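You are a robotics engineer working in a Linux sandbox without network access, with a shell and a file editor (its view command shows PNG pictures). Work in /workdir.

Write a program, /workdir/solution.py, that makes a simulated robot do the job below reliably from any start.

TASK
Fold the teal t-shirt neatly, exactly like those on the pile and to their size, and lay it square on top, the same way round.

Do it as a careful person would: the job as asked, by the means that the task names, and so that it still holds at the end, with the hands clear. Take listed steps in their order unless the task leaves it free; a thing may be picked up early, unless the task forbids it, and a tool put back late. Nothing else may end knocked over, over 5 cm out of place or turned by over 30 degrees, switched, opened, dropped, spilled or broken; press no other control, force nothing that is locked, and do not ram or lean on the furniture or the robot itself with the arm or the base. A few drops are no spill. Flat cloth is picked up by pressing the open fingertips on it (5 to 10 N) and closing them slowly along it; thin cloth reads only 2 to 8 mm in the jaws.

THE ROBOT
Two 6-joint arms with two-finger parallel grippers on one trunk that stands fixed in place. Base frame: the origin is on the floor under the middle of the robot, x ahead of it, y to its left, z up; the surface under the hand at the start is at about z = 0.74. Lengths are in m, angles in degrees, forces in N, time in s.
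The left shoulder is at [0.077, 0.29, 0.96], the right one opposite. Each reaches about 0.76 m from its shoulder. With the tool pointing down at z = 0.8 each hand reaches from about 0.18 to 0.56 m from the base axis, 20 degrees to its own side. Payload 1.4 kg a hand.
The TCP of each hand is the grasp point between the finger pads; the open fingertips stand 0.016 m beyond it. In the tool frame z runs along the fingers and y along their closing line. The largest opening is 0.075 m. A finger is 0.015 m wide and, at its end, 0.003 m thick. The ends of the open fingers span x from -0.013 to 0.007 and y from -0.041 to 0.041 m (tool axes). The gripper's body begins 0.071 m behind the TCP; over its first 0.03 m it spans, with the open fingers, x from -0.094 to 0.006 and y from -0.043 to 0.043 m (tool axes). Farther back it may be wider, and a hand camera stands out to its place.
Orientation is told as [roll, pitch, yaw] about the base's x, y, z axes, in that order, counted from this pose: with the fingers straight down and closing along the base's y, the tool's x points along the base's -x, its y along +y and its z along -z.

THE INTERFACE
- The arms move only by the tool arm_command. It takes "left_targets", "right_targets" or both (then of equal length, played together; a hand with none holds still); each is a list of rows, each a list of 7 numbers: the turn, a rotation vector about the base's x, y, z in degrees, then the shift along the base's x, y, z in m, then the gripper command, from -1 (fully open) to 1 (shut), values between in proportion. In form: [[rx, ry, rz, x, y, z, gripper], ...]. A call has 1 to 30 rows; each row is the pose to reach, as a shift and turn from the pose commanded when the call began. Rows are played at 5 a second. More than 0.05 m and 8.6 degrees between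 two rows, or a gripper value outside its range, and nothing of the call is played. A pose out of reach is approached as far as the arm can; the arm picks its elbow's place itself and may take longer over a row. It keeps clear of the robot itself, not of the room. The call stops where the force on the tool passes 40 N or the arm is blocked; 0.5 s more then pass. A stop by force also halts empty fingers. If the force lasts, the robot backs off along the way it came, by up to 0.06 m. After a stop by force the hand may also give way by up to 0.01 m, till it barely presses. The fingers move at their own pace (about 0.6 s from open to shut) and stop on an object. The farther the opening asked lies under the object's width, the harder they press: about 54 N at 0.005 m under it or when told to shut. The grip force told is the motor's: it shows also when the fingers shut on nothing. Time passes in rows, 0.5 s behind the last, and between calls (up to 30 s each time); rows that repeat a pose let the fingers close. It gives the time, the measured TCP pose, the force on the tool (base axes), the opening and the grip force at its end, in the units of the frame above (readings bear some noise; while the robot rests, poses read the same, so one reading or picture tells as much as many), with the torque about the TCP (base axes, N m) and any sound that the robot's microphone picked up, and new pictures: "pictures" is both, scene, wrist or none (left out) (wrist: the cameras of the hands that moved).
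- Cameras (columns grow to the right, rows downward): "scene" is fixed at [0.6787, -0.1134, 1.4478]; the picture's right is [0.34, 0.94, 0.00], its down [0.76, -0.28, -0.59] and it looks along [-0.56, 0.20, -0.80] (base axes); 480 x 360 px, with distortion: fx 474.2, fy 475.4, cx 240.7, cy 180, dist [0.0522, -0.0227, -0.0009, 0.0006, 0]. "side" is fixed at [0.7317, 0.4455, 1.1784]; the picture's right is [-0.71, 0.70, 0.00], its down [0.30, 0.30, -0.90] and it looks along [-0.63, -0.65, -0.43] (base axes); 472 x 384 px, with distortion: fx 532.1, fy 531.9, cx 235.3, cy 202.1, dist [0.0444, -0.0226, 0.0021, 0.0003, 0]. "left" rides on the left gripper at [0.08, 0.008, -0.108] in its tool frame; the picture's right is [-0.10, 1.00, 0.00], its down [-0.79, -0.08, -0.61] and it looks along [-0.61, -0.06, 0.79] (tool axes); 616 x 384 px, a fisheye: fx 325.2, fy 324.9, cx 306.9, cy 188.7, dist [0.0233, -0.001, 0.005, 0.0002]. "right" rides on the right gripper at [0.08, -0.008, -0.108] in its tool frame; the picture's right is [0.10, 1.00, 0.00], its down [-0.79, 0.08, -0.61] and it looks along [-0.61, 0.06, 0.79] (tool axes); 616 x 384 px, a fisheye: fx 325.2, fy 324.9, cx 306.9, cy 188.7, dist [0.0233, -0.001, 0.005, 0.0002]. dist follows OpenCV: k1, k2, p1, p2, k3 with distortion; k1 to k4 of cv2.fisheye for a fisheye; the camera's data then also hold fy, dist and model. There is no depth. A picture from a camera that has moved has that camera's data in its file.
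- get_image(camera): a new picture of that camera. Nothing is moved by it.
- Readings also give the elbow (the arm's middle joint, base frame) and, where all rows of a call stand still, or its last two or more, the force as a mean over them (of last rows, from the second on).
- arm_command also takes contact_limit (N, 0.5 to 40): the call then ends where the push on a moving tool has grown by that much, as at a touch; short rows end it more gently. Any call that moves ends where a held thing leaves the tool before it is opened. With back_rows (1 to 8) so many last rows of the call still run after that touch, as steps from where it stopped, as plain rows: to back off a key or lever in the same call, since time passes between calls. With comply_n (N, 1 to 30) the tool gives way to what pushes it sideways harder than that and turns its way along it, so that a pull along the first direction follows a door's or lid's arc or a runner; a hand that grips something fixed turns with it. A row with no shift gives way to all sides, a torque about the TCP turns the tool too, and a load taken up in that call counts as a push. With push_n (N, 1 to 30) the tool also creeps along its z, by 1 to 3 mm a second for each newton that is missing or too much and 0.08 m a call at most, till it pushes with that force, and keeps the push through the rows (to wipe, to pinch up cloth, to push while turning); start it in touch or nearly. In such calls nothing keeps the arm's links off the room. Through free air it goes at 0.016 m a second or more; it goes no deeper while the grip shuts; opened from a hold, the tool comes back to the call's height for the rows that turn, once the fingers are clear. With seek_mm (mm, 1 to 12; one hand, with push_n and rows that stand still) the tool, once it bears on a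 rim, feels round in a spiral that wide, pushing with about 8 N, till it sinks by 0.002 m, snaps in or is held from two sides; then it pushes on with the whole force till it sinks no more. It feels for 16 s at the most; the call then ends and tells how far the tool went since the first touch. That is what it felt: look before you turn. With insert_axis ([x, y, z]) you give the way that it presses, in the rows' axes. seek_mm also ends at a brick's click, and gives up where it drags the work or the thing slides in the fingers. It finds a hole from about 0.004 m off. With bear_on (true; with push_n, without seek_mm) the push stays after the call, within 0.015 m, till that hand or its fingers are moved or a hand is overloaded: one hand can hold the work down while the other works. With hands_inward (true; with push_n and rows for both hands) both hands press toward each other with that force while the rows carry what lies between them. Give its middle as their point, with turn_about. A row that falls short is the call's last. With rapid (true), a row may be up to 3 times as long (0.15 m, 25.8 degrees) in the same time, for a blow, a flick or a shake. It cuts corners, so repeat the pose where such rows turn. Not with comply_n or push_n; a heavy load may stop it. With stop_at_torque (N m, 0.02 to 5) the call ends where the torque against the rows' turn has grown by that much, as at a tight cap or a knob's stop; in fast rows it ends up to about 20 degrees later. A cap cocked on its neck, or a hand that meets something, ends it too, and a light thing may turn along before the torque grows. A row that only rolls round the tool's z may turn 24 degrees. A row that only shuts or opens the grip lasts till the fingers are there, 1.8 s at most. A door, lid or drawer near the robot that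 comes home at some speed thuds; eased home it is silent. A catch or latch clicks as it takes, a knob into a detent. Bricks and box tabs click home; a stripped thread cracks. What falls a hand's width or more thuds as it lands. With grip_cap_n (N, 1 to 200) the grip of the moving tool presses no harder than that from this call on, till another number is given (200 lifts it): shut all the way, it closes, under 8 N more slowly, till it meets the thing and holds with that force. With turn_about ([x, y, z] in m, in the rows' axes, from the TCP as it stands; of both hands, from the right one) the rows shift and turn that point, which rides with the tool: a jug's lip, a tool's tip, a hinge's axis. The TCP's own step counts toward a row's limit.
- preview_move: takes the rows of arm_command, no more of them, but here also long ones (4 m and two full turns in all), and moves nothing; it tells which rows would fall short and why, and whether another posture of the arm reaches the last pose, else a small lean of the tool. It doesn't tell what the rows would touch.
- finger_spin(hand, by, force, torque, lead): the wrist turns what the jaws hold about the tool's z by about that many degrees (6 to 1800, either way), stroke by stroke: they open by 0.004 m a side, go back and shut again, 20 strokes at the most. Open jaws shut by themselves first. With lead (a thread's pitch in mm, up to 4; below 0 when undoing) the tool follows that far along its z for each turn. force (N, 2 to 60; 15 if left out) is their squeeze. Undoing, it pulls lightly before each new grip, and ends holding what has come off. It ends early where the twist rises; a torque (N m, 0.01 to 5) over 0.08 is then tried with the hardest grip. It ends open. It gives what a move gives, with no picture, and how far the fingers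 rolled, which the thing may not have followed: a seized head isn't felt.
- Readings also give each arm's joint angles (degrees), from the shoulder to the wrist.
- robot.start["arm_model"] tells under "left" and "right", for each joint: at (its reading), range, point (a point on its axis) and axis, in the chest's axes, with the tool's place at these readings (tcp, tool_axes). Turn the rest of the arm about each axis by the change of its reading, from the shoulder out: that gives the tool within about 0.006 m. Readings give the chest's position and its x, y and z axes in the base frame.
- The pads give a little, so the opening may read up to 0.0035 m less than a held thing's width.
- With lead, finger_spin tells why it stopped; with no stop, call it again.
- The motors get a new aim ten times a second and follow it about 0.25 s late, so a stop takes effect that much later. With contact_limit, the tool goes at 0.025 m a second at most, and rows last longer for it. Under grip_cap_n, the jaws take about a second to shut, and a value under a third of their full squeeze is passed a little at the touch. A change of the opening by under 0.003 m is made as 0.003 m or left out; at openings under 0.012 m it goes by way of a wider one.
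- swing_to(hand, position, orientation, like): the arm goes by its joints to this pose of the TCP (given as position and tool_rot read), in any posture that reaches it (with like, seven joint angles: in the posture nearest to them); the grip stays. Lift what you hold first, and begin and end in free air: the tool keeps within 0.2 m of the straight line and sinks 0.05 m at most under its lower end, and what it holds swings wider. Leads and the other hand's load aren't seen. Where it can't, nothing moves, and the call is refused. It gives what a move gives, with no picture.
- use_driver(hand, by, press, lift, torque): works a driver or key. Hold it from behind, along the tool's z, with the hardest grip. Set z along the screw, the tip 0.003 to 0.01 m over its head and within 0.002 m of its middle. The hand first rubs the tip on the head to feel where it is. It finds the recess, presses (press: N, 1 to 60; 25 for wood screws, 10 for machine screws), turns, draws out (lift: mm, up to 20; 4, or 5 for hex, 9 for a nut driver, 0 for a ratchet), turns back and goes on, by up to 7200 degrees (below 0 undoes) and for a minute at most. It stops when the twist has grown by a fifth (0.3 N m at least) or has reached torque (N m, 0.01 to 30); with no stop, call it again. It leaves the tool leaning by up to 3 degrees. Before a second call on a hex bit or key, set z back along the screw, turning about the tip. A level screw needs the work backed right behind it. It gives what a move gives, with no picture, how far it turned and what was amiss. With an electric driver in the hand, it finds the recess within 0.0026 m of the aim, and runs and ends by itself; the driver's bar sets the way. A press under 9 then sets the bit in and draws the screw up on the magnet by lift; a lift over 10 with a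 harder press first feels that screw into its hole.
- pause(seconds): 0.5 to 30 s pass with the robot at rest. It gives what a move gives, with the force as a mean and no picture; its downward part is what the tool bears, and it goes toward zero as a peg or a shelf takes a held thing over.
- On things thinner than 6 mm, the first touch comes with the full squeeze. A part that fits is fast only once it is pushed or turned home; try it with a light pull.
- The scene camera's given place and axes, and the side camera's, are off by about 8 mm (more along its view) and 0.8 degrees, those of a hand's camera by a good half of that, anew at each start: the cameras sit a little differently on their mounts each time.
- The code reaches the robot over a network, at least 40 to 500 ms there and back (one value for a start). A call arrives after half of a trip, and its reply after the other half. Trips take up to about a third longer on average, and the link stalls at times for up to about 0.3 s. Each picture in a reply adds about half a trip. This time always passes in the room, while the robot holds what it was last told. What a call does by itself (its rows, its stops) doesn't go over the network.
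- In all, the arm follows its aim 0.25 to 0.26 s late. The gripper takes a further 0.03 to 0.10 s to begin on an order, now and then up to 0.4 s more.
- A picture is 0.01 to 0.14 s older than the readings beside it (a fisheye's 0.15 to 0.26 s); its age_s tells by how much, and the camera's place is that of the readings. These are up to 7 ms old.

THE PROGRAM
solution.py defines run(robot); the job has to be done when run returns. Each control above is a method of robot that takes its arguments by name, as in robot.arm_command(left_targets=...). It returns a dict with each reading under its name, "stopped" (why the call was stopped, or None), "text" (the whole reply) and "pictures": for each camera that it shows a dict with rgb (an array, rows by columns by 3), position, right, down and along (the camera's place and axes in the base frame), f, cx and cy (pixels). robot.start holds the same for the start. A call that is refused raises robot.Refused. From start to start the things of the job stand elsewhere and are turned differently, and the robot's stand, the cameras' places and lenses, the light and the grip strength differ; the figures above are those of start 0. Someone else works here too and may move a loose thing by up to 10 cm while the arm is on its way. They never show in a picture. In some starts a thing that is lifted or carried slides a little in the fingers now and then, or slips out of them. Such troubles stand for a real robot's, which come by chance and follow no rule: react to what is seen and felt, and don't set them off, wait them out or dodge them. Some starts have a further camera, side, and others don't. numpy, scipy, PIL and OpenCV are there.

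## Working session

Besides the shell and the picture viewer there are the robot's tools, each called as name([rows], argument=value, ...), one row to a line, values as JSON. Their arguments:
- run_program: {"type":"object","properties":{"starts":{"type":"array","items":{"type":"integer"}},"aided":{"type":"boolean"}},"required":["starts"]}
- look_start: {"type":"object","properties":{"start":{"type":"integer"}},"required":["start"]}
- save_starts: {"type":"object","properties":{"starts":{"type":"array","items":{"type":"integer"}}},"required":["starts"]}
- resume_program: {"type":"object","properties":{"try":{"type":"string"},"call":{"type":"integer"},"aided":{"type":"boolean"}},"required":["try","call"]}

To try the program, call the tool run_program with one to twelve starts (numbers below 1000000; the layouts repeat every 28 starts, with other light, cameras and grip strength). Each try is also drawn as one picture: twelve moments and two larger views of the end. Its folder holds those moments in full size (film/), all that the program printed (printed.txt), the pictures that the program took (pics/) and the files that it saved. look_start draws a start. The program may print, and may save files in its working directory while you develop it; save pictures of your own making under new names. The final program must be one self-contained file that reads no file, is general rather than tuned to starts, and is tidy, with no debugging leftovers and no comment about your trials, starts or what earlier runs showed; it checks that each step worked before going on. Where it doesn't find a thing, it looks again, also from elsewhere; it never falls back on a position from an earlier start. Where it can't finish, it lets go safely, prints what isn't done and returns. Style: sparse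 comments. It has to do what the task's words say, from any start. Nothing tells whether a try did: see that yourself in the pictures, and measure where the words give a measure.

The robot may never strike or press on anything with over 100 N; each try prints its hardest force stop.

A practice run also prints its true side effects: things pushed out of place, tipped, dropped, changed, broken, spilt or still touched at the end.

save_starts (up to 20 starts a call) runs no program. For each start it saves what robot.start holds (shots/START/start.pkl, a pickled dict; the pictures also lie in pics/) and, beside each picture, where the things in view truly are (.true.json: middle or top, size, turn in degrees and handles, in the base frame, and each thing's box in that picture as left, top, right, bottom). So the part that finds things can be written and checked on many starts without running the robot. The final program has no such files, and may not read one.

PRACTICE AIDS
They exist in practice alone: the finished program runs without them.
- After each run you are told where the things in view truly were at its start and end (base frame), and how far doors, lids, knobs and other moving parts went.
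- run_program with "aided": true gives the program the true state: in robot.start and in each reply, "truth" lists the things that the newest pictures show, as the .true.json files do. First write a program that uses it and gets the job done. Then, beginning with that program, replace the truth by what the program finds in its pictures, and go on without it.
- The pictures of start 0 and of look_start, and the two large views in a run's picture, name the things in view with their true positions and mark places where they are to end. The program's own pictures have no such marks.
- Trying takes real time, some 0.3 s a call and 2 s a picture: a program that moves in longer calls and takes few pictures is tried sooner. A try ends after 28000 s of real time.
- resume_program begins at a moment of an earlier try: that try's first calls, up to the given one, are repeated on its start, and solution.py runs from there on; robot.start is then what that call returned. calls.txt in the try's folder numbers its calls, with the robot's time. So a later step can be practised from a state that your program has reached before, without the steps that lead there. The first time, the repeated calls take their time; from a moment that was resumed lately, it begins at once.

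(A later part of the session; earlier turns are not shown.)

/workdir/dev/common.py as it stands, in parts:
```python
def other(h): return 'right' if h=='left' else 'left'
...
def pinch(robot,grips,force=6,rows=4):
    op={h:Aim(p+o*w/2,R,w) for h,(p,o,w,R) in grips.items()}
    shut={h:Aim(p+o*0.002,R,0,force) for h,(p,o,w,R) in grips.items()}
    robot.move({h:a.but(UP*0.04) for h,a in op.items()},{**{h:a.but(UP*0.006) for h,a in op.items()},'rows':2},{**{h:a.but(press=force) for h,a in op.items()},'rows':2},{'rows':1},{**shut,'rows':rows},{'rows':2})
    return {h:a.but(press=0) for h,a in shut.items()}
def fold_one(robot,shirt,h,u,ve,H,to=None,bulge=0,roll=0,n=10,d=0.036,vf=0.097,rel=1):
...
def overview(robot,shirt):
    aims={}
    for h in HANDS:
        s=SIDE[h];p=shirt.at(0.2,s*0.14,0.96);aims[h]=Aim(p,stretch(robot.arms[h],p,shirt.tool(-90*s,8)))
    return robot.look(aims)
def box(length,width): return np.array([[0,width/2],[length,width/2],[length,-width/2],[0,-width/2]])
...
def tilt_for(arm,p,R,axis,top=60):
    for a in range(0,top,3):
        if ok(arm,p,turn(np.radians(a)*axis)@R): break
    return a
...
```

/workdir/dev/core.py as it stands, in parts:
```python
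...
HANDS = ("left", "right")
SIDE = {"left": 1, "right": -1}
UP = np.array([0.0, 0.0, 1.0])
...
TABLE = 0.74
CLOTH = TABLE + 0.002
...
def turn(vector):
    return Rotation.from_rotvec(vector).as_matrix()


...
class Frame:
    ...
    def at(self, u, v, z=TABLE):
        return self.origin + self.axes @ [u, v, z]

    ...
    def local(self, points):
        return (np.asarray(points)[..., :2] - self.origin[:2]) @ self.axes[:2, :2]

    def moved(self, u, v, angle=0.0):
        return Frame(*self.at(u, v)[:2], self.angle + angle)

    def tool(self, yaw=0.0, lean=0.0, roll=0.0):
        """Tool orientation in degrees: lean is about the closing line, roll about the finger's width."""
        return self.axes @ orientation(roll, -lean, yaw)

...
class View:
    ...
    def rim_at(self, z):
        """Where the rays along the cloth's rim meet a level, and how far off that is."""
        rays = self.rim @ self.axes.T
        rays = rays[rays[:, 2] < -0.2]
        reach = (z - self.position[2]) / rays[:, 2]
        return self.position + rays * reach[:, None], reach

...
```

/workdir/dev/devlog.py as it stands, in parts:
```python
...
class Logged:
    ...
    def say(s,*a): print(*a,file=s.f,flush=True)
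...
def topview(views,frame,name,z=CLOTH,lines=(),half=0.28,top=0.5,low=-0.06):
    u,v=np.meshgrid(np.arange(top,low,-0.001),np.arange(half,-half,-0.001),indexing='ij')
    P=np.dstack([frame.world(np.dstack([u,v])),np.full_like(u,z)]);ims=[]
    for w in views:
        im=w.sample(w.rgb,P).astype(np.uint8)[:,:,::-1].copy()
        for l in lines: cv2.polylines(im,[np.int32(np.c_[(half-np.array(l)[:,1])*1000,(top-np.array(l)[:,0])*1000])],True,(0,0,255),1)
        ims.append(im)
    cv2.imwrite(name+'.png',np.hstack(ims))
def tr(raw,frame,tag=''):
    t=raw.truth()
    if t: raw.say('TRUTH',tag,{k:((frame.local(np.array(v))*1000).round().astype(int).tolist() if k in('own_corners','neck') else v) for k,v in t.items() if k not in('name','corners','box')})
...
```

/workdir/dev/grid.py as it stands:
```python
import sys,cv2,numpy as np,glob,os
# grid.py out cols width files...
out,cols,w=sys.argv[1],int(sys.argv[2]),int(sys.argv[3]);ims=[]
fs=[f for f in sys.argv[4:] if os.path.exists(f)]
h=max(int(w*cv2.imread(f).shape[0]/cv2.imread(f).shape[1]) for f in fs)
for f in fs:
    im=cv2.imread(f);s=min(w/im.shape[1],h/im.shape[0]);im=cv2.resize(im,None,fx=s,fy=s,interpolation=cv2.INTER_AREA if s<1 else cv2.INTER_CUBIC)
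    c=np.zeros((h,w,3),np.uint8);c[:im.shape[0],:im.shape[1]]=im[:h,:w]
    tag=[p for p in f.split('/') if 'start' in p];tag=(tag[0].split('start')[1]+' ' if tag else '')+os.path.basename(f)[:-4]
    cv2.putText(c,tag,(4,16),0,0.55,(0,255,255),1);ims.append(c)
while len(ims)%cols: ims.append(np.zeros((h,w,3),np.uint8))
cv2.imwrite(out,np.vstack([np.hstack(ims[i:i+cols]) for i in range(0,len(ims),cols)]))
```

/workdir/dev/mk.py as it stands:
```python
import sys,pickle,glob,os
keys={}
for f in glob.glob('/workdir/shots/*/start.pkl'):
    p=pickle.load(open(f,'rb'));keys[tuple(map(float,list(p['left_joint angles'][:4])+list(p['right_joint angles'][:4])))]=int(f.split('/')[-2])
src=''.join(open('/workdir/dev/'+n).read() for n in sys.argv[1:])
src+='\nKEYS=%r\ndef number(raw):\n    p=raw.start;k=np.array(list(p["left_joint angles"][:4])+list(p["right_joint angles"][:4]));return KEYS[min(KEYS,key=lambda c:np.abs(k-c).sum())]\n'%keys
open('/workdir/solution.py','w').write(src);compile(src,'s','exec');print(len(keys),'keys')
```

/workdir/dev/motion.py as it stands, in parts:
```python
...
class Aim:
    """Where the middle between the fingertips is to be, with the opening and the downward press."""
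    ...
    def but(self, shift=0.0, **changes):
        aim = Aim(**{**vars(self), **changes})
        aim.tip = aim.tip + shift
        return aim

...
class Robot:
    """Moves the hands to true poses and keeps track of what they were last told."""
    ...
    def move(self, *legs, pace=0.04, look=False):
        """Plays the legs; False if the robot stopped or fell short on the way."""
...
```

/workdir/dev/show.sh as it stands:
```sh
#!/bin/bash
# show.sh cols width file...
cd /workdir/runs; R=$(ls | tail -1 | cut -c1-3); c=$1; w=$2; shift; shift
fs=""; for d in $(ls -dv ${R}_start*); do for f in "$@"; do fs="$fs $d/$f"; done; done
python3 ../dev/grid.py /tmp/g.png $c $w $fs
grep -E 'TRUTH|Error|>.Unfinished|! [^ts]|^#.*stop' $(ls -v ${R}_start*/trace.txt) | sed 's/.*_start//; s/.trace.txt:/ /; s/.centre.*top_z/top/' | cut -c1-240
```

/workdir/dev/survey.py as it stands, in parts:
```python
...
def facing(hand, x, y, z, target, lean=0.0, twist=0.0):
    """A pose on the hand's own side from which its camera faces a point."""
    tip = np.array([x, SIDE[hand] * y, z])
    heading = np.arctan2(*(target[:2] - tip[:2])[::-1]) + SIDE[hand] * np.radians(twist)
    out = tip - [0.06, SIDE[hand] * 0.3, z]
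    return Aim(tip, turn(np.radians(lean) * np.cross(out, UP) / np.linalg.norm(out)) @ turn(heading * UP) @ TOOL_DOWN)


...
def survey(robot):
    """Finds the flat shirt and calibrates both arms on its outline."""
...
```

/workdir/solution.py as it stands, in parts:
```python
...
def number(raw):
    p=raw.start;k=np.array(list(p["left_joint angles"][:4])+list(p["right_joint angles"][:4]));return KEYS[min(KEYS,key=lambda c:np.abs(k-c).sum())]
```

```bash
/workdir/dev/show.sh 7 290 b2.png b3.png c1.png c2.png c3.png c4.png end.png
```

```text
45 TRUTH  {top': 0.781, 'own_corners': [[401, -52], [353, 143], [338, -22], [334, 54]], 'lies_open': 0.3, 'neck': [428, 9]}
45 TRUTH pack [0.1979 0.0129] 0.021777507069228277 [0.2189 0.2037]
45 <run_path>.Unfinished: the right hand cannot reach [ 0.42 -0.53  1.04]
73 TRUTH  {top': 0.783, 'own_corners': [[398, -61], [382, 87], [336, -30], [335, 45]], 'lies_open': 0.29, 'neck': [429, 10]}
73 TRUTH pack [0.1997 0.0004] -0.003833250045301481 [0.2186 0.1832]
73 <run_path>.Unfinished: the right hand cannot reach [ 0.42 -0.53  1.04]
101 TRUTH  {top': 0.784, 'own_corners': [[407, -69], [385, 90], [329, -16], [337, 37]], 'lies_open': 0.3, 'neck': [428, 8]}
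101 TRUTH pack [0.2036 0.0015] -0.0074081376056402415 [0.2131 0.1929]
101 <run_path>.Unfinished: the right hand cannot reach [ 0.42 -0.53  1.04]
129 TRUTH  {top': 0.788, 'own_corners': [[410, -42], [374, 112], [343, -32], [335, 45]], 'lies_open': 0.28, 'neck': [428, 12]}
129 TRUTH pack [0.2058 0.0059] -0.02785774178142099 [0.2115 0.1771]
129 <run_path>.Unfinished: the right hand cannot reach [ 0.42 -0.53  1.04]
157 TRUTH  {top': 0.788, 'own_corners': [[407, -42], [377, 78], [337, -28], [338, 51]], 'lies_open': 0.27, 'neck': [430, 5]}
157 TRUTH pack [0.2054 0.0009] -0.023911861837540724 [0.2134 0.1782]
157 <run_path>.Unfinished: the right hand cannot reach [ 0.42 -0.53  1.04]
185 TRUTH  {top': 0.783, 'own_corners': [[418, -109], [407, 65], [341, -16], [338, 35]], 'lies_open': 0.31, 'neck': [434, 14]}
185 TRUTH pack [ 0.2147 -0.0178] 0.02371506438073666 [0.2095 0.216 ]
185 #24 arm_command t=67.7 wall 5 stopped in row 4 (right hand): the force on the tool passed its limit at 40 N (the readings are from after the stop); the commanded pose is now the measured one | r n7 [0.445, -0.024, 0.763] F[0, 0, 0] w11.
185 <run_path>.Unfinished: the right hand cannot reach [ 0.42 -0.53  1.04]
```

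View /tmp/g.png

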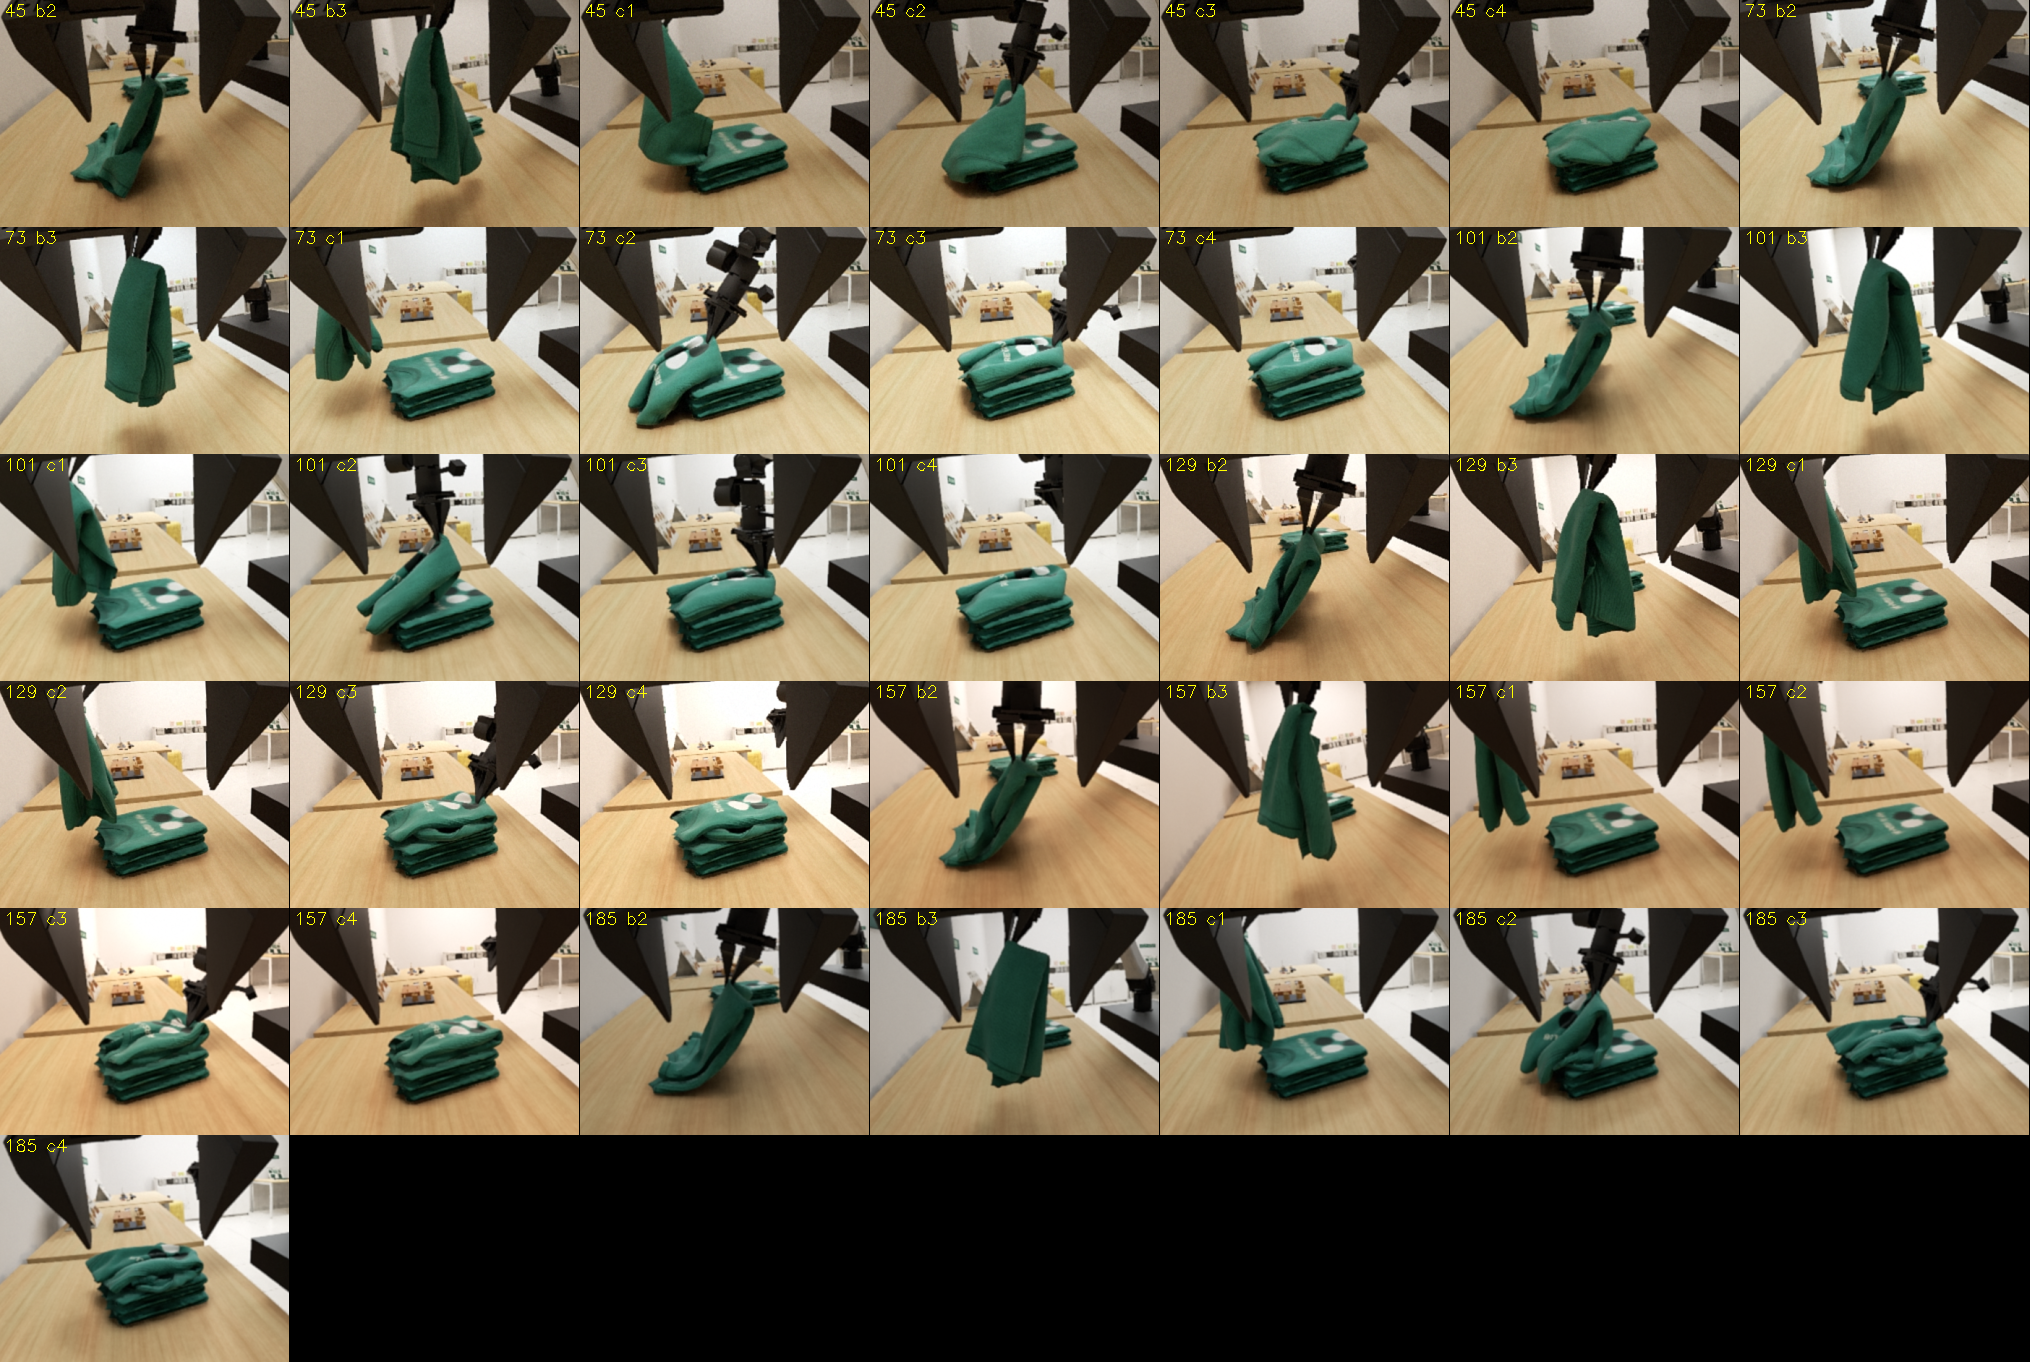

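```bash
cd /workdir/runs; for s in 45 73 101 129 157 185; do f=$(ls 016_start$s/pics/*right.png | tail -1); python3 -c "
import cv2;cv2.imwrite('016_start$s/last.png',cv2.imread('$f')[::-1,::-1][110:,100:520])"; done; ../dev/show.sh 4 490 top.png last.png >/dev/null
```

```text
(no output)
```

View /tmp/g.png

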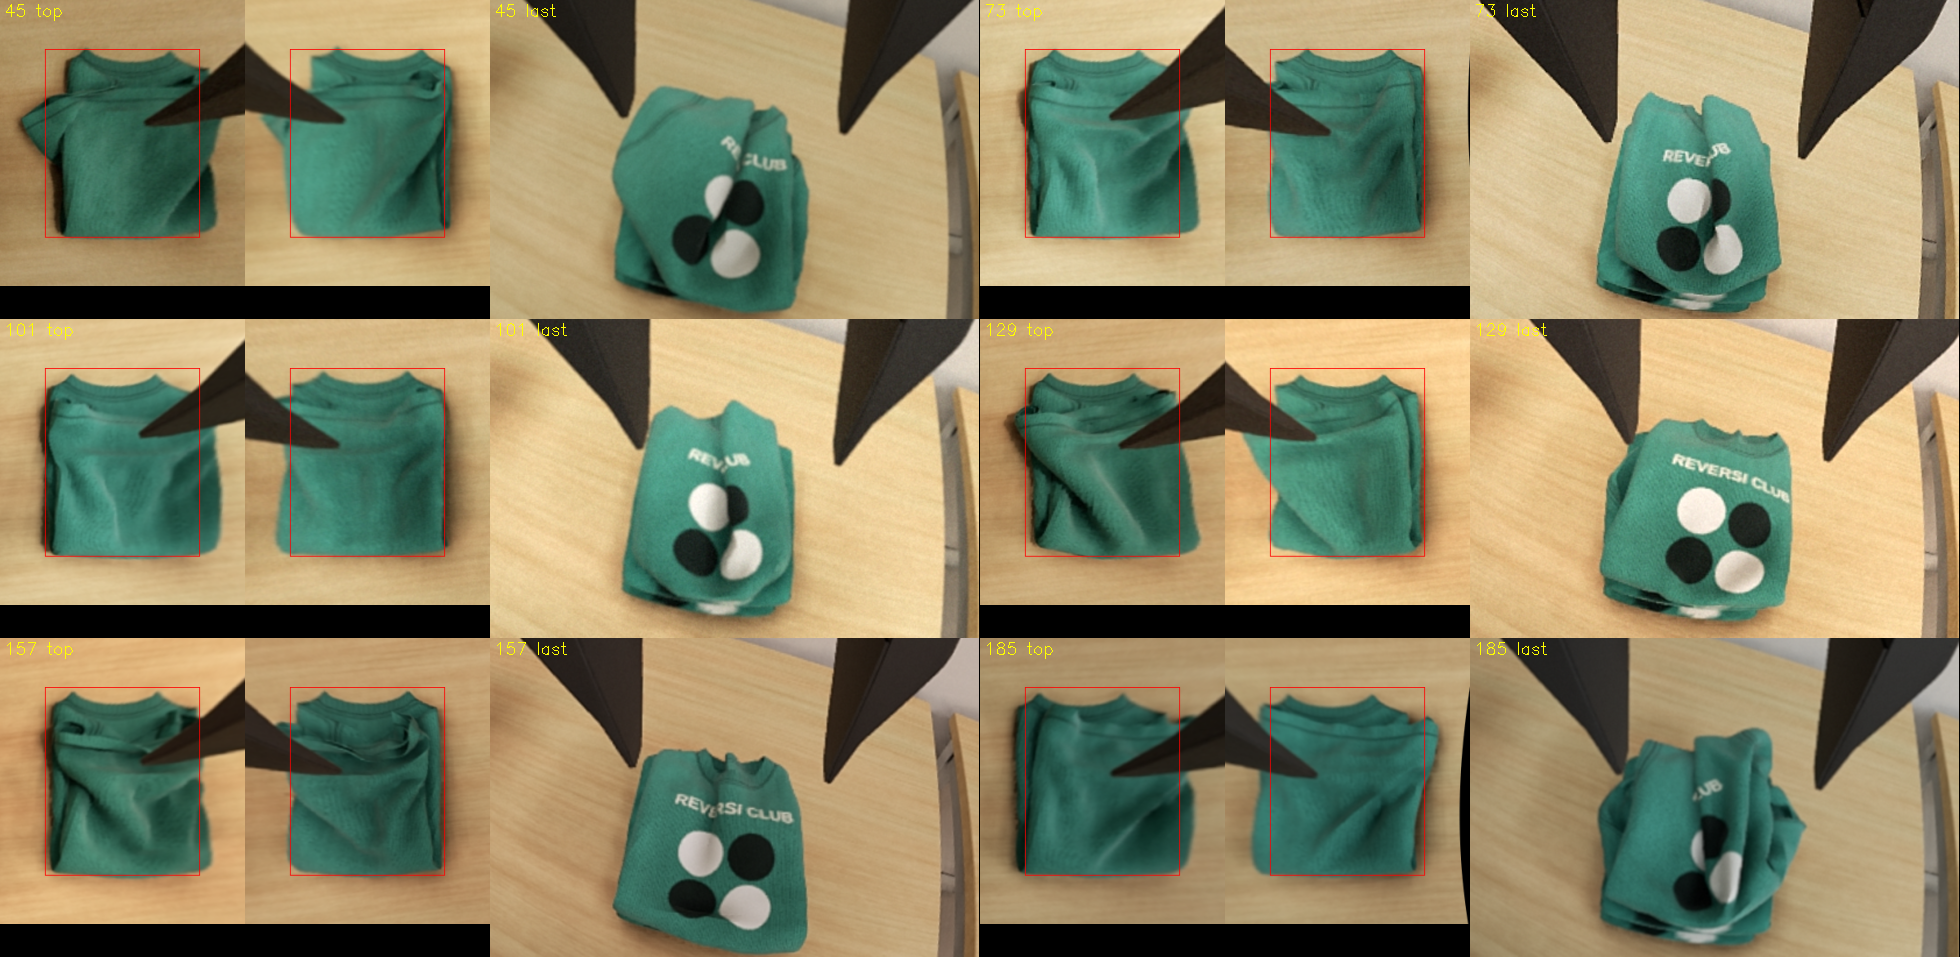

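```bash
cd /workdir/runs; for s in 45 73 101 129 157 185; do echo $s; grep -A4 -B1 '^fw' 016_start$s/trace.txt | grep '^#' | head -2 | cut -c1-3,28-200; grep '^#2[46] ' 016_start$s/trace.txt | cut -c1-3,28-120; done
```

```text
45
#18 11  | l n13 [0.273, 0.088, 0.762] F[-4, 2, 11] w3.1 g57 | r n13 [0.249, -0.066, 0.761] F[-3, -1, 9] w4.5 g57
#19 21  | l n15 [0.568, 0.059, 0.788] F[-6, 1, 1] w3.1 g56 | r n15 [0.546, -0.102, 0.786] F[-5, -1, 1] w4.4 g57
#24 13  | r n7 [0.454, 0.011, 0.763] F[-4, -1, 3] w8.0 g9
#26 13  | r n5 [0.461, 0.007, 0.882] F[-6, -5, -1] w7.8 g7
73
#18 14  | l n13 [0.278, 0.084, 0.764] F[-3, 2, 11] w5.7 g35 | r n13 [0.253, -0.065, 0.762] F[-3, -1, 9] w7.5 g9
#19 23  | l n15 [0.568, 0.06, 0.789] F[-6, 1, 1] w4.8 g57 | r n15 [0.548, -0.096, 0.79] F[-5, -2, 2] w6.8 g6
#24 8  | r n7 [0.444, -0.002, 0.758] F[-4, -2, 4] w5.9 g10
#26 13  | r n5 [0.458, -0.004, 0.888] F[-3, -3, 0] w3.5 g56
101
#18 12  | l n13 [0.272, 0.088, 0.764] F[-3, 2, 10] w5.0 g37 | r n13 [0.251, -0.063, 0.762] F[-4, -2, 10] w5.0 g34
#19 20  | l n15 [0.571, 0.061, 0.789] F[-1, 0, 1] w4.8 g36 | r n15 [0.548, -0.095, 0.787] F[-6, -2, 2] w4.4 g57
#24 11  | r n7 [0.44, 0.002, 0.761] F[-2, -2, 3] w6.1 g10
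#26 11  | r n5 [0.465, -0.001, 0.881] F[-6, -4, -1] w5.7 g8
129
#18 14  | l n13 [0.271, 0.074, 0.763] F[-2, 1, 8] w6.1 g38 | r n13 [0.253, -0.075, 0.761] F[-2, -1, 7] w4.3 g57
#19 25  | l n15 [0.563, 0.053, 0.79] F[-8, 2, 1] w5.8 g37 | r n15 [0.548, -0.103, 0.788] F[-3, -1, 1] w4.0 g57
#24 12  | r n7 [0.439, -0.002, 0.761] F[-3, -3, 3] w5.4 g8
#26 11  | r n5 [0.465, -0.004, 0.888] F[2, 3, 1] w5.4 g7
157
#18 14  | l n13 [0.268, 0.087, 0.763] F[-3, 1, 10] w6.4 g10 | r n13 [0.247, -0.065, 0.76] F[-4, -2, 9] w5.2 g16
#19 24  | l n15 [0.565, 0.058, 0.792] F[-6, 2, 1] w6.1 g8 | r n15 [0.544, -0.098, 0.79] F[-5, -1, 2] w4.9 g15
#24 17  | r n7 [0.468, -0.005, 0.761] F[-4, -2, 3] w8.6 g14
#26 15  | r n5 [0.467, -0.007, 0.875] F[4, 3, 0] w8.4 g14
185
#18 14  | l n13 [0.277, 0.075, 0.764] F[-1, 1, 12] w5.0 g57 | r n13 [0.254, -0.071, 0.762] F[-3, -1, 9] w7.4 g40
#19 23  | l n15 [0.566, 0.058, 0.789] F[0, -1, 0] w4.6 g57 | r n15 [0.55, -0.099, 0.784] F[0, 1, 3] w7.4 g40
#24 5 stopped in row 4 (right hand): the force on the tool passed its limit at 40 N (the reading
#26 10  | r n5 [0.472, -0.024, 0.886] F[-4, -3, 0] w3.5 g57
```

```bash
cd /workdir/runs; ls 016_start45/film; cat 016_start45/calls.txt | sed -n '17,24p' | cut -c1-100; grep -l . /dev/null; python3 - <<'E'
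import pickle,numpy as np
for s in (45,129,185,73):
    log=pickle.load(open(f'016_start{s}/log.pkl','rb'))
    for i in (19,20,21):
        n,kw,r=log[i]
        t=[t for t in r.get('truth') or [] if t['name']=='teal t-shirt']
        print(s,i,np.round(r['left_position'],3),np.round(r['right_position'],3),r['left_gripper_width'],t[0]['own_corners'][:2] if t else None)
E
```

```text
00_0s.png
01_5s.png
02_17s.png
03_23s.png
04_35s.png
05_42s.png
06_54s.png
07_61s.png
08_76s.png
09_83s.png
10_99s.png
11_103s.png
17 51.0 s arm_command
18 54.5 s arm_command
19 58.4 s arm_command
20 60.7 s arm_command
21 62.9 s arm_command
22 65.2 s arm_command
23 68.8 s arm_command
24 71.1 s arm_command
45 19 [0.568 0.059 0.788] [ 0.546 -0.102  0.786] 0.0031 [[0.535, -0.075, 0.79], [0.58, 0.119, 0.757]]
45 20 [0.578 0.079 0.841] [ 0.554 -0.123  0.841] 0.0204 [[0.613, -0.079, 0.768], [0.587, 0.12, 0.742]]
45 21 [0.483 0.138 0.971] [ 0.453 -0.141  0.974] 0.0745 [[0.613, -0.079, 0.768], [0.587, 0.12, 0.742]]
129 19 [0.563 0.053 0.79 ] [ 0.548 -0.103  0.788] 0.0058 [[0.544, -0.072, 0.788], [0.558, 0.063, 0.783]]
129 20 [0.574 0.076 0.848] [ 0.556 -0.124  0.84 ] 0.0202 [[0.623, -0.071, 0.746], [0.602, 0.086, 0.765]]
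129 21 [0.482 0.137 0.972] [ 0.456 -0.141  0.977] 0.0749 [[0.623, -0.07, 0.746], [0.6, 0.087, 0.764]]
185 19 [0.566 0.058 0.789] [ 0.55  -0.099  0.784] 0.0046 [[0.548, -0.098, 0.763], [0.561, 0.068, 0.782]]
185 20 [0.577 0.083 0.845] [ 0.555 -0.12   0.842] 0.0197 [[0.546, -0.117, 0.812], [0.628, 0.04, 0.762]]
185 21 [0.482 0.138 0.971] [ 0.452 -0.14   0.973] 0.075 [[0.627, -0.133, 0.745], [0.629, 0.041, 0.761]]
73 19 [0.568 0.06  0.789] [ 0.548 -0.096  0.79 ] 0.0048 [[0.546, -0.093, 0.774], [0.562, 0.07, 0.771]]
73 20 [0.58  0.083 0.842] [ 0.554 -0.119  0.84 ] 0.0202 [[0.61, -0.087, 0.771], [0.609, 0.062, 0.771]]
73 21 [0.481 0.139 0.973] [ 0.453 -0.14   0.979] 0.0746 [[0.61, -0.087, 0.771], [0.609, 0.062, 0.771]]
```

```bash
cd /workdir/dev; cat >> common.py <<'E'
def rim(views,frame,z): return np.vstack([frame.local(v.rim_at(z)[0]) for v in views])
def med(P,axis,at,lo,hi,span=0.035):
    k=(abs(P[:,axis]-at)<span)&(P[:,1-axis]>lo)&(P[:,1-axis]<hi);return np.median(P[k,axis]) if k.sum()>3 else np.nan
def strip_measure(views,shirt):
    m={}
    for w in views:
        h=w.arm.hand;P=rim([w],shirt,TABLE+0.008);m[h]=[med(P,1,SIDE[h]*0.095,a,b) for a,b in((0.01,0.06),(0.17,0.24),(0.33,0.39))]
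    P=rim(views,shirt,CLOTH);m['hem']=med(P,0,0,-0.04,0.04);m['neck']=med(P,0,0.427,-0.025,0.025)
    return m
def half_fold3(robot,strip,m,H=0.12,lean=33,inset=0.02,short=0.045,d=0.04,sweep=0.035,zend=0.025,op=0.04,force=5,out=0.016):
    U=strip.axes[:,0];V=strip.axes[:,1];u0=m['hem']+d
    v0={h:m[h][0]-SIDE[h]*inset for h in HANDS};dv=(m['left'][2]+m['right'][2]-m['left'][0]-m['right'][0])/2
    R={h:strip.tool(-90*SIDE[h],lean) for h in HANDS};p={h:strip.at(u0,v0[h],TABLE+0.001+0.005*np.sin(np.radians(lean))) for h in HANDS}
    robot.move({h:Aim(p[h]+UP*0.08-U*0.01,R[h],d+out) for h in HANDS})
    pinch(robot,{h:(p[h],-U,d+out,R[h]) for h in HANDS},force)
    u1=m['neck']-short-d;fw=max(tilt_for(robot.arms[h],strip.at(u1+sweep,v0[h]+dv,TABLE+0.05),R[h],-V) for h in HANDS);legs=[];n=14
    for t in np.linspace(0,1,n+1)[1:]:
        k=(1-np.cos(t*np.pi))/2*0.5+t*0.5;b=np.sin(t*np.pi)**0.7 if t<1 else 0
        legs.append({h:Aim(strip.at(u0+k*(u1-u0),v0[h]+k*dv,TABLE+0.002+H*b+zend*min(1,t*3)),turn(-V*np.radians(fw)*k**2)@R[h],0) for h in HANDS})
    robot.move(*legs,pace=0.048)
    e=legs[-1]
    robot.move({**{h:a.but(U*(op/2-0.002),opening=op) for h,a in e.items()},'rows':2},{**{h:a.but(U*(op/2+sweep-0.01),opening=op) for h,a in e.items()},'rows':3},{**{h:a.but(U*(op/2+sweep-0.02)+UP*0.07,opening=op) for h,a in e.items()},'rows':3})
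def sides2(robot,shirt,du=0,vf=0.094,H=0.035,n=10):
    for i,h in enumerate(HANDS):
        robot.move({other(h):facing(other(h),0.33,0.27,0.93,shirt.at(0.2,0))})
        fold_one(robot,shirt,h,0.325,0.254,H,to=(0.325+du,2*vf-0.218),rel=2,n=n)
E
cat > e10.py <<'E'
def experiment(raw):
    N=number(raw)
    du,kw={45:(0,{}),73:(0,dict(d=0.055)),101:(0,dict(inset=0.012)),129:(0,dict(inset=0.028,lean=36)),157:(-0.012,{}),185:(-0.012,dict(d=0.05,op=0.055)),213:(-0.024,{}),241:(-0.024,dict(d=0.05,H=0.15)),
           269:(0,dict(d=0.05,lean=25,inset=0.016)),297:(0,dict(d=0.03,op=0.03))}[N]
    robot=Robot(raw);shirt=survey(robot)
    sides2(robot,shirt,du)
    views=overview(robot,shirt);tr(raw,shirt);m=strip_measure(views,shirt);raw.say('TRUTH m',{k:(np.array(v)*1000).round() for k,v in m.items()})
    topview(views[:1],shirt,'strip',z=TABLE+0.012,lines=[box(0.44,0.189)],half=0.15,top=0.47,low=-0.03)
    half_fold3(robot,shirt,m,**kw)
    views=overview(robot,shirt.moved(0.05,0));tr(raw,shirt)
    topview(views,shirt.moved(0.21,0),'top',z=TABLE+0.015,lines=[box(0.229,0.189)],half=0.15,top=0.36,low=-0.14)
    cv2.imwrite('top.png',np.hstack([cv2.imread('strip.png'),cv2.imread('top.png')[:500]]))
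E
python3 mk.py core.py motion.py survey.py devlog.py common.py e10.py
```

```text
40 keys
```

run_program(starts=[45,73,101,129,157,185,213,241,269,297], aided=true)

```text
start 45: the program ran to its end; ended at 62 s after 21 calls; force stops 0; side effects: none; picture: runs/017_start45/film.png
truly, at the start (base frame, m): teal t-shirt middle [0.448, 0.002, 0.742], its own corners (two of the hem, then the upper outer ends) [[0.203, -0.143, 0.742], [0.232, 0.189, 0.742], [0.585, 0.243, 0.743], [0.54, -0.259, 0.743]], the middle of its top edge [0.65, -0.016, 0.742], 100% lying open; folded teal t-shirt middle [0.407, -0.444, 0.792], turned -76.0 degrees; folded teal t-shirt middle [0.419, -0.44, 0.771], turned -75.0 degrees; folded teal t-shirt middle [0.412, -0.434, 0.75], turned -77.0 degrees
truly, at the end (base frame, m): teal t-shirt middle [0.492, 0.002, 0.752], its own corners (two of the hem, then the upper outer ends) [[0.375, 0.088, 0.753], [0.548, 0.063, 0.767], [0.554, -0.031, 0.752], [0.558, 0.031, 0.755]], the middle of its top edge [0.643, -0.019, 0.742], 35% lying open; folded teal t-shirt middle [0.407, -0.444, 0.792], turned -76.0 degrees; folded teal t-shirt middle [0.419, -0.44, 0.771], turned -75.0 degrees; folded teal t-shirt middle [0.412, -0.434, 0.75], turned -77.0 degrees

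start 73: the program ran to its end; ended at 59 s after 21 calls; force stops 0; side effects: none; picture: runs/017_start73/film.png
truly, at the start (base frame, m): teal t-shirt middle [0.448, 0.002, 0.742], its own corners (two of the hem, then the upper outer ends) [[0.203, -0.143, 0.742], [0.232, 0.189, 0.742], [0.585, 0.243, 0.743], [0.54, -0.259, 0.743]], the middle of its top edge [0.65, -0.016, 0.742], 100% lying open; folded teal t-shirt middle [0.407, -0.444, 0.792], turned -76.0 degrees; folded teal t-shirt middle [0.419, -0.44, 0.771], turned -75.0 degrees; folded teal t-shirt middle [0.412, -0.434, 0.75], turned -77.0 degrees
truly, at the end (base frame, m): teal t-shirt middle [0.524, -0.011, 0.754], its own corners (two of the hem, then the upper outer ends) [[0.59, -0.061, 0.775], [0.579, 0.058, 0.772], [0.554, -0.028, 0.756], [0.551, 0.032, 0.755]], the middle of its top edge [0.642, -0.023, 0.742], 28% lying open; folded teal t-shirt middle [0.407, -0.444, 0.792], turned -76.0 degrees; folded teal t-shirt middle [0.419, -0.44, 0.771], turned -75.0 degrees; folded teal t-shirt middle [0.412, -0.434, 0.75], turned -77.0 degrees

start 101: the program ran to its end; ended at 61 s after 21 calls; force stops 0; side effects: none; picture: runs/017_start101/film.png
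truly, at the start (base frame, m): teal t-shirt middle [0.448, 0.002, 0.742], its own corners (two of the hem, then the upper outer ends) [[0.203, -0.143, 0.742], [0.232, 0.189, 0.742], [0.585, 0.243, 0.743], [0.54, -0.259, 0.743]], the middle of its top edge [0.65, -0.016, 0.742], 100% lying open; folded teal t-shirt middle [0.407, -0.444, 0.792], turned -76.0 degrees; folded teal t-shirt middle [0.419, -0.44, 0.771], turned -75.0 degrees; folded teal t-shirt middle [0.412, -0.434, 0.75], turned -77.0 degrees
truly, at the end (base frame, m): teal t-shirt middle [0.487, 0.006, 0.753], its own corners (two of the hem, then the upper outer ends) [[0.39, 0.098, 0.751], [0.553, 0.053, 0.774], [0.543, -0.035, 0.755], [0.544, 0.037, 0.755]], the middle of its top edge [0.633, -0.015, 0.742], 33% lying open; folded teal t-shirt middle [0.407, -0.444, 0.792], turned -76.0 degrees; folded teal t-shirt middle [0.419, -0.44, 0.771], turned -75.0 degrees; folded teal t-shirt middle [0.412, -0.434, 0.75], turned -77.0 degrees

start 129: the program ran to its end; ended at 45 s after 16 calls; force stops 0; side effects: none; picture: runs/017_start129/film.png
truly, at the start (base frame, m): teal t-shirt middle [0.448, 0.002, 0.742], its own corners (two of the hem, then the upper outer ends) [[0.203, -0.143, 0.742], [0.232, 0.189, 0.742], [0.585, 0.243, 0.743], [0.54, -0.259, 0.743]], the middle of its top edge [0.65, -0.016, 0.742], 100% lying open; folded teal t-shirt middle [0.407, -0.444, 0.792], turned -76.0 degrees; folded teal t-shirt middle [0.419, -0.44, 0.771], turned -75.0 degrees; folded teal t-shirt middle [0.412, -0.434, 0.75], turned -77.0 degrees
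truly, at the end (base frame, m): teal t-shirt middle [0.454, -0.007, 0.747], its own corners (two of the hem, then the upper outer ends) [[0.213, -0.068, 0.746], [0.248, 0.093, 0.759], [0.562, -0.04, 0.753], [0.563, 0.016, 0.764]], the middle of its top edge [0.652, -0.018, 0.742], 54% lying open; folded teal t-shirt middle [0.407, -0.444, 0.792], turned -76.0 degrees; folded teal t-shirt middle [0.419, -0.44, 0.771], turned -75.0 degrees; folded teal t-shirt middle [0.412, -0.434, 0.75], turned -77.0 degrees
  r = _umath_linalg.det(a, signature=signature)
~~^^^^^^^^^^^^^^^^^^^^^^^^
    raise LinAlgError("SVD did not converge")
numpy.linalg.LinAlgError: SVD did not converge

start 157: the program ran to its end; ended at 51 s after 16 calls; force stops 0; side effects: none; picture: runs/017_start157/film.png
truly, at the start (base frame, m): teal t-shirt middle [0.448, 0.002, 0.742], its own corners (two of the hem, then the upper outer ends) [[0.203, -0.143, 0.742], [0.232, 0.189, 0.742], [0.585, 0.243, 0.743], [0.54, -0.259, 0.743]], the middle of its top edge [0.65, -0.016, 0.742], 100% lying open; folded teal t-shirt middle [0.407, -0.444, 0.792], turned -76.0 degrees; folded teal t-shirt middle [0.419, -0.44, 0.771], turned -75.0 degrees; folded teal t-shirt middle [0.412, -0.434, 0.75], turned -77.0 degrees
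truly, at the end (base frame, m): teal t-shirt middle [0.449, -0.007, 0.747], its own corners (two of the hem, then the upper outer ends) [[0.213, -0.066, 0.747], [0.238, 0.112, 0.75], [0.535, -0.043, 0.756], [0.552, 0.028, 0.765]], the middle of its top edge [0.651, -0.02, 0.742], 55% lying open; folded teal t-shirt middle [0.407, -0.444, 0.792], turned -76.0 degrees; folded teal t-shirt middle [0.419, -0.44, 0.771], turned -75.0 degrees; folded teal t-shirt middle [0.412, -0.434, 0.75], turned -77.0 degrees
  r = _umath_linalg.det(a, signature=signature)
~~^^^^^^^^^^^^^^^^^^^^^^^^
    raise LinAlgError("SVD did not converge")
numpy.linalg.LinAlgError: SVD did not converge

start 185: the program ran to its end; ended at 46 s after 16 calls; force stops 0; side effects: none; picture: runs/017_start185/film.png
truly, at the start (base frame, m): teal t-shirt middle [0.448, 0.002, 0.742], its own corners (two of the hem, then the upper outer ends) [[0.203, -0.143, 0.742], [0.232, 0.189, 0.742], [0.585, 0.243, 0.743], [0.54, -0.259, 0.743]], the middle of its top edge [0.65, -0.016, 0.742], 100% lying open; folded teal t-shirt middle [0.407, -0.444, 0.792], turned -76.0 degrees; folded teal t-shirt middle [0.419, -0.44, 0.771], turned -75.0 degrees; folded teal t-shirt middle [0.412, -0.434, 0.75], turned -77.0 degrees
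truly, at the end (base frame, m): teal t-shirt middle [0.448, -0.005, 0.747], its own corners (two of the hem, then the upper outer ends) [[0.21, -0.075, 0.746], [0.235, 0.116, 0.747], [0.534, -0.034, 0.757], [0.553, 0.025, 0.762]], the middle of its top edge [0.65, -0.018, 0.742], 58% lying open; folded teal t-shirt middle [0.407, -0.444, 0.792], turned -76.0 degrees; folded teal t-shirt middle [0.419, -0.44, 0.771], turned -75.0 degrees; folded teal t-shirt middle [0.412, -0.434, 0.75], turned -77.0 degrees
  r = _umath_linalg.det(a, signature=signature)
~~^^^^^^^^^^^^^^^^^^^^^^^^
    raise LinAlgError("SVD did not converge")
numpy.linalg.LinAlgError: SVD did not converge

start 213: the program ran to its end; ended at 47 s after 18 calls; force stops 0; side effects: prize tee is still touched; picture: runs/017_start213/film.png
truly, at the start (base frame, m): teal t-shirt middle [0.448, 0.002, 0.742], its own corners (two of the hem, then the upper outer ends) [[0.203, -0.143, 0.742], [0.232, 0.189, 0.742], [0.585, 0.243, 0.743], [0.54, -0.259, 0.743]], the middle of its top edge [0.65, -0.016, 0.742], 100% lying open; folded teal t-shirt middle [0.407, -0.444, 0.792], turned -76.0 degrees; folded teal t-shirt middle [0.419, -0.44, 0.771], turned -75.0 degrees; folded teal t-shirt middle [0.412, -0.434, 0.75], turned -77.0 degrees
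truly, at the end (base frame, m): teal t-shirt middle [0.446, -0.003, 0.747], its own corners (two of the hem, then the upper outer ends) [[0.208, -0.083, 0.756], [0.233, 0.121, 0.747], [0.531, -0.019, 0.751], [0.537, 0.032, 0.762]], the middle of its top edge [0.651, -0.018, 0.742], 59% lying open; folded teal t-shirt middle [0.412, -0.434, 0.75], turned -77.0 degrees; folded teal t-shirt middle [0.407, -0.444, 0.792], turned -76.0 degrees; folded teal t-shirt middle [0.419, -0.44, 0.771], turned -75.0 degrees
  r = _umath_linalg.det(a, signature=signature)
~~^^^^^^^^^^^^^^^^^^^^^^^^
    raise LinAlgError("SVD did not converge")
numpy.linalg.LinAlgError: SVD did not converge

start 241: the program ran to its end; ended at 61 s after 21 calls; force stops 0; side effects: none; picture: runs/017_start241/film.png
truly, at the start (base frame, m): teal t-shirt middle [0.448, 0.002, 0.742], its own corners (two of the hem, then the upper outer ends) [[0.203, -0.143, 0.742], [0.232, 0.189, 0.742], [0.585, 0.243, 0.743], [0.54, -0.259, 0.743]], the middle of its top edge [0.65, -0.016, 0.742], 100% lying open; folded teal t-shirt middle [0.407, -0.444, 0.792], turned -76.0 degrees; folded teal t-shirt middle [0.419, -0.44, 0.771], turned -75.0 degrees; folded teal t-shirt middle [0.412, -0.434, 0.75], turned -77.0 degrees
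truly, at the end (base frame, m): teal t-shirt middle [0.44, -0.005, 0.747], its own corners (two of the hem, then the upper outer ends) [[0.209, -0.094, 0.761], [0.227, 0.113, 0.753], [0.512, -0.033, 0.755], [0.537, 0.018, 0.764]], the middle of its top edge [0.645, -0.015, 0.742], 59% lying open; folded teal t-shirt middle [0.407, -0.444, 0.792], turned -76.0 degrees; folded teal t-shirt middle [0.419, -0.44, 0.771], turned -75.0 degrees; folded teal t-shirt middle [0.412, -0.434, 0.75], turned -77.0 degrees

start 269: the program ran to its end; ended at 46 s after 16 calls; force stops 0; side effects: none; picture: runs/017_start269/film.png
truly, at the start (base frame, m): teal t-shirt middle [0.448, 0.002, 0.742], its own corners (two of the hem, then the upper outer ends) [[0.203, -0.143, 0.742], [0.232, 0.189, 0.742], [0.585, 0.243, 0.743], [0.54, -0.259, 0.743]], the middle of its top edge [0.65, -0.016, 0.742], 100% lying open; folded teal t-shirt middle [0.407, -0.444, 0.792], turned -76.0 degrees; folded teal t-shirt middle [0.419, -0.44, 0.771], turned -75.0 degrees; folded teal t-shirt middle [0.412, -0.434, 0.75], turned -77.0 degrees
truly, at the end (base frame, m): teal t-shirt middle [0.453, -0.003, 0.747], its own corners (two of the hem, then the upper outer ends) [[0.218, -0.062, 0.748], [0.243, 0.099, 0.753], [0.563, -0.028, 0.752], [0.565, 0.036, 0.759]], the middle of its top edge [0.65, -0.022, 0.742], 53% lying open; folded teal t-shirt middle [0.407, -0.444, 0.792], turned -76.0 degrees; folded teal t-shirt middle [0.419, -0.44, 0.771], turned -75.0 degrees; folded teal t-shirt middle [0.412, -0.434, 0.75], turned -77.0 degrees
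  r = _umath_linalg.det(a, signature=signature)
~~^^^^^^^^^^^^^^^^^^^^^^^^
    raise LinAlgError("SVD did not converge")
numpy.linalg.LinAlgError: SVD did not converge

start 297: the program ran to its end; ended at 67 s after 21 calls; force stops 0; side effects: none; picture: runs/017_start297/film.png
truly, at the start (base frame, m): teal t-shirt middle [0.448, 0.002, 0.742], its own corners (two of the hem, then the upper outer ends) [[0.203, -0.143, 0.742], [0.232, 0.189, 0.742], [0.585, 0.243, 0.743], [0.54, -0.259, 0.743]], the middle of its top edge [0.65, -0.016, 0.742], 100% lying open; folded teal t-shirt middle [0.407, -0.444, 0.792], turned -76.0 degrees; folded teal t-shirt middle [0.419, -0.44, 0.771], turned -75.0 degrees; folded teal t-shirt middle [0.412, -0.434, 0.75], turned -77.0 degrees
truly, at the end (base frame, m): teal t-shirt middle [0.512, -0.02, 0.752], its own corners (two of the hem, then the upper outer ends) [[0.598, -0.114, 0.768], [0.567, 0.055, 0.771], [0.538, -0.037, 0.755], [0.545, 0.019, 0.758]], the middle of its top edge [0.639, -0.018, 0.742], 31% lying open; folded teal t-shirt middle [0.407, -0.444, 0.792], turned -76.0 degrees; folded teal t-shirt middle [0.419, -0.44, 0.771], turned -75.0 degrees; folded teal t-shirt middle [0.412, -0.434, 0.75], turned -77.0 degrees
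```

```bash
/workdir/dev/show.sh 3 640 top.png | sed "s/'own_corners'//; s/, 'lies_open.*//; s/array//g"
```

```text
45 TRUTH  {top': 0.768, : [[14, -72], [24, 80], [355, -23], [354, 39]]
45 TRUTH m {'left': ([82., 80., 80.]), 'right': ([-93., -96., -98.]), 'hem': np.float64(6.0), 'neck': np.float64(433.0)}
45       ! right hand out of reach, approached as far as the arm can: row 7 (row 7: the arm would meet the robot's body; short by 0.003 m and 0.0 degrees)
45 TRUTH  {top': 0.785, : [[158, 81], [332, 71], [346, -22], [345, 40]]
73 TRUTH  {top': 0.769, : [[13, -66], [29, 75], [357, -13], [349, 42]]
73 TRUTH m {'left': ([75., 79., 79.]), 'right': ([-91., -94., -96.]), 'hem': np.float64(8.0), 'neck': np.float64(436.0)}
73 TRUTH  {top': 0.8, : [[385, -46], [363, 72], [346, -16], [338, 43]]
101 TRUTH  {top': 0.766, : [[11, -62], [25, 78], [355, -29], [351, 43]]
101 TRUTH m {'left': ([85., 81., 81.]), 'right': ([-94., -95., -95.]), 'hem': np.float64(4.0), 'neck': np.float64(434.0)}
101       ! right hand out of reach, approached as far as the arm can: row 6 (row 6: the arm would meet the robot's body; short by 0.009 m and 2.0 degrees)
101 TRUTH  {top': 0.786, : [[172, 92], [338, 61], [335, -28], [330, 44]]
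129 TRUTH  {top': 0.768, : [[9, -88], [30, 75], [354, -31], [351, 25]]
129 TRUTH m {'left': ([nan, 81., 81.]), 'right': ([-105., -103., -100.]), 'hem': np.float64(6.0), 'neck': np.float64(435.0)}
129     raise LinAlgError("SVD did not converge")
129 numpy.linalg.LinAlgError: SVD did not converge
157 TRUTH  {top': 0.767, : [[10, -86], [19, 93], [328, -36], [339, 36]]
157 TRUTH m {'left': ([nan, 79., 70.]), 'right': ([-106., -101.,  -99.]), 'hem': np.float64(6.0), 'neck': np.float64(435.0)}
157     raise LinAlgError("SVD did not converge")
157 numpy.linalg.LinAlgError: SVD did not converge
185 TRUTH  {top': 0.767, : [[7, -96], [16, 97], [327, -27], [341, 33]]
185 TRUTH m {'left': ([nan, 91., 78.]), 'right': ([-115., -108., -101.]), 'hem': np.float64(5.0), 'neck': np.float64(434.0)}
185     raise LinAlgError("SVD did not converge")
185 numpy.linalg.LinAlgError: SVD did not converge
213 TRUTH  {top': 0.768, : [[4, -100], [15, 102], [325, -12], [327, 39]]
213 TRUTH m {'left': ([73., 93., nan]), 'right': ([-122., -106.,  -93.]), 'hem': np.float64(7.0), 'neck': np.float64(436.0)}
213       ! right hand out of reach, approached as far as the arm can: row 6 (row 6: the arm would meet the robot's body; short by 0.006 m and 1.0 degrees)
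213     raise LinAlgError("SVD did not converge")
213 numpy.linalg.LinAlgError: SVD did not converge
241 TRUTH  {top': 0.767, : [[4, -106], [12, 97], [312, -30], [331, 23]]
241 TRUTH m {'left': ([110.,  92.,  73.]), 'right': ([-126., -110., -100.]), 'hem': np.float64(5.0), 'neck': np.float64(434.0)}
241       ! right hand out of reach, approached as far as the arm can: row 6 (row 6: the arm would meet the robot's body; short by 0.012 m and 2.0 degrees)
241 TRUTH  {top': 0.77, : [[8, -115], [8, 93], [305, -28], [325, 25]]
269 TRUTH  {top': 0.768, : [[14, -81], [26, 81], [355, -18], [352, 46]]
269 TRUTH m {'left': ([nan, 79., 81.]), 'right': ([-92., -96., -96.]), 'hem': np.float64(6.0), 'neck': np.float64(434.0)}
269     raise LinAlgError("SVD did not converge")
269 numpy.linalg.LinAlgError: SVD did not converge
297 TRUTH  {top': 0.767, : [[11, -93], [22, 84], [343, -27], [352, 27]]
297 TRUTH m {'left': ([88., 82., 81.]), 'right': ([-108., -105., -104.]), 'hem': np.float64(6.0), 'neck': np.float64(434.0)}
297       ! right hand out of reach, approached as far as the arm can: row 6 (row 6: the arm would meet the robot's body; short by 0.004 m and 1.0 degrees)
297 TRUTH  {top': 0.782, : [[397, -102], [352, 64], [331, -31], [333, 26]]
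```

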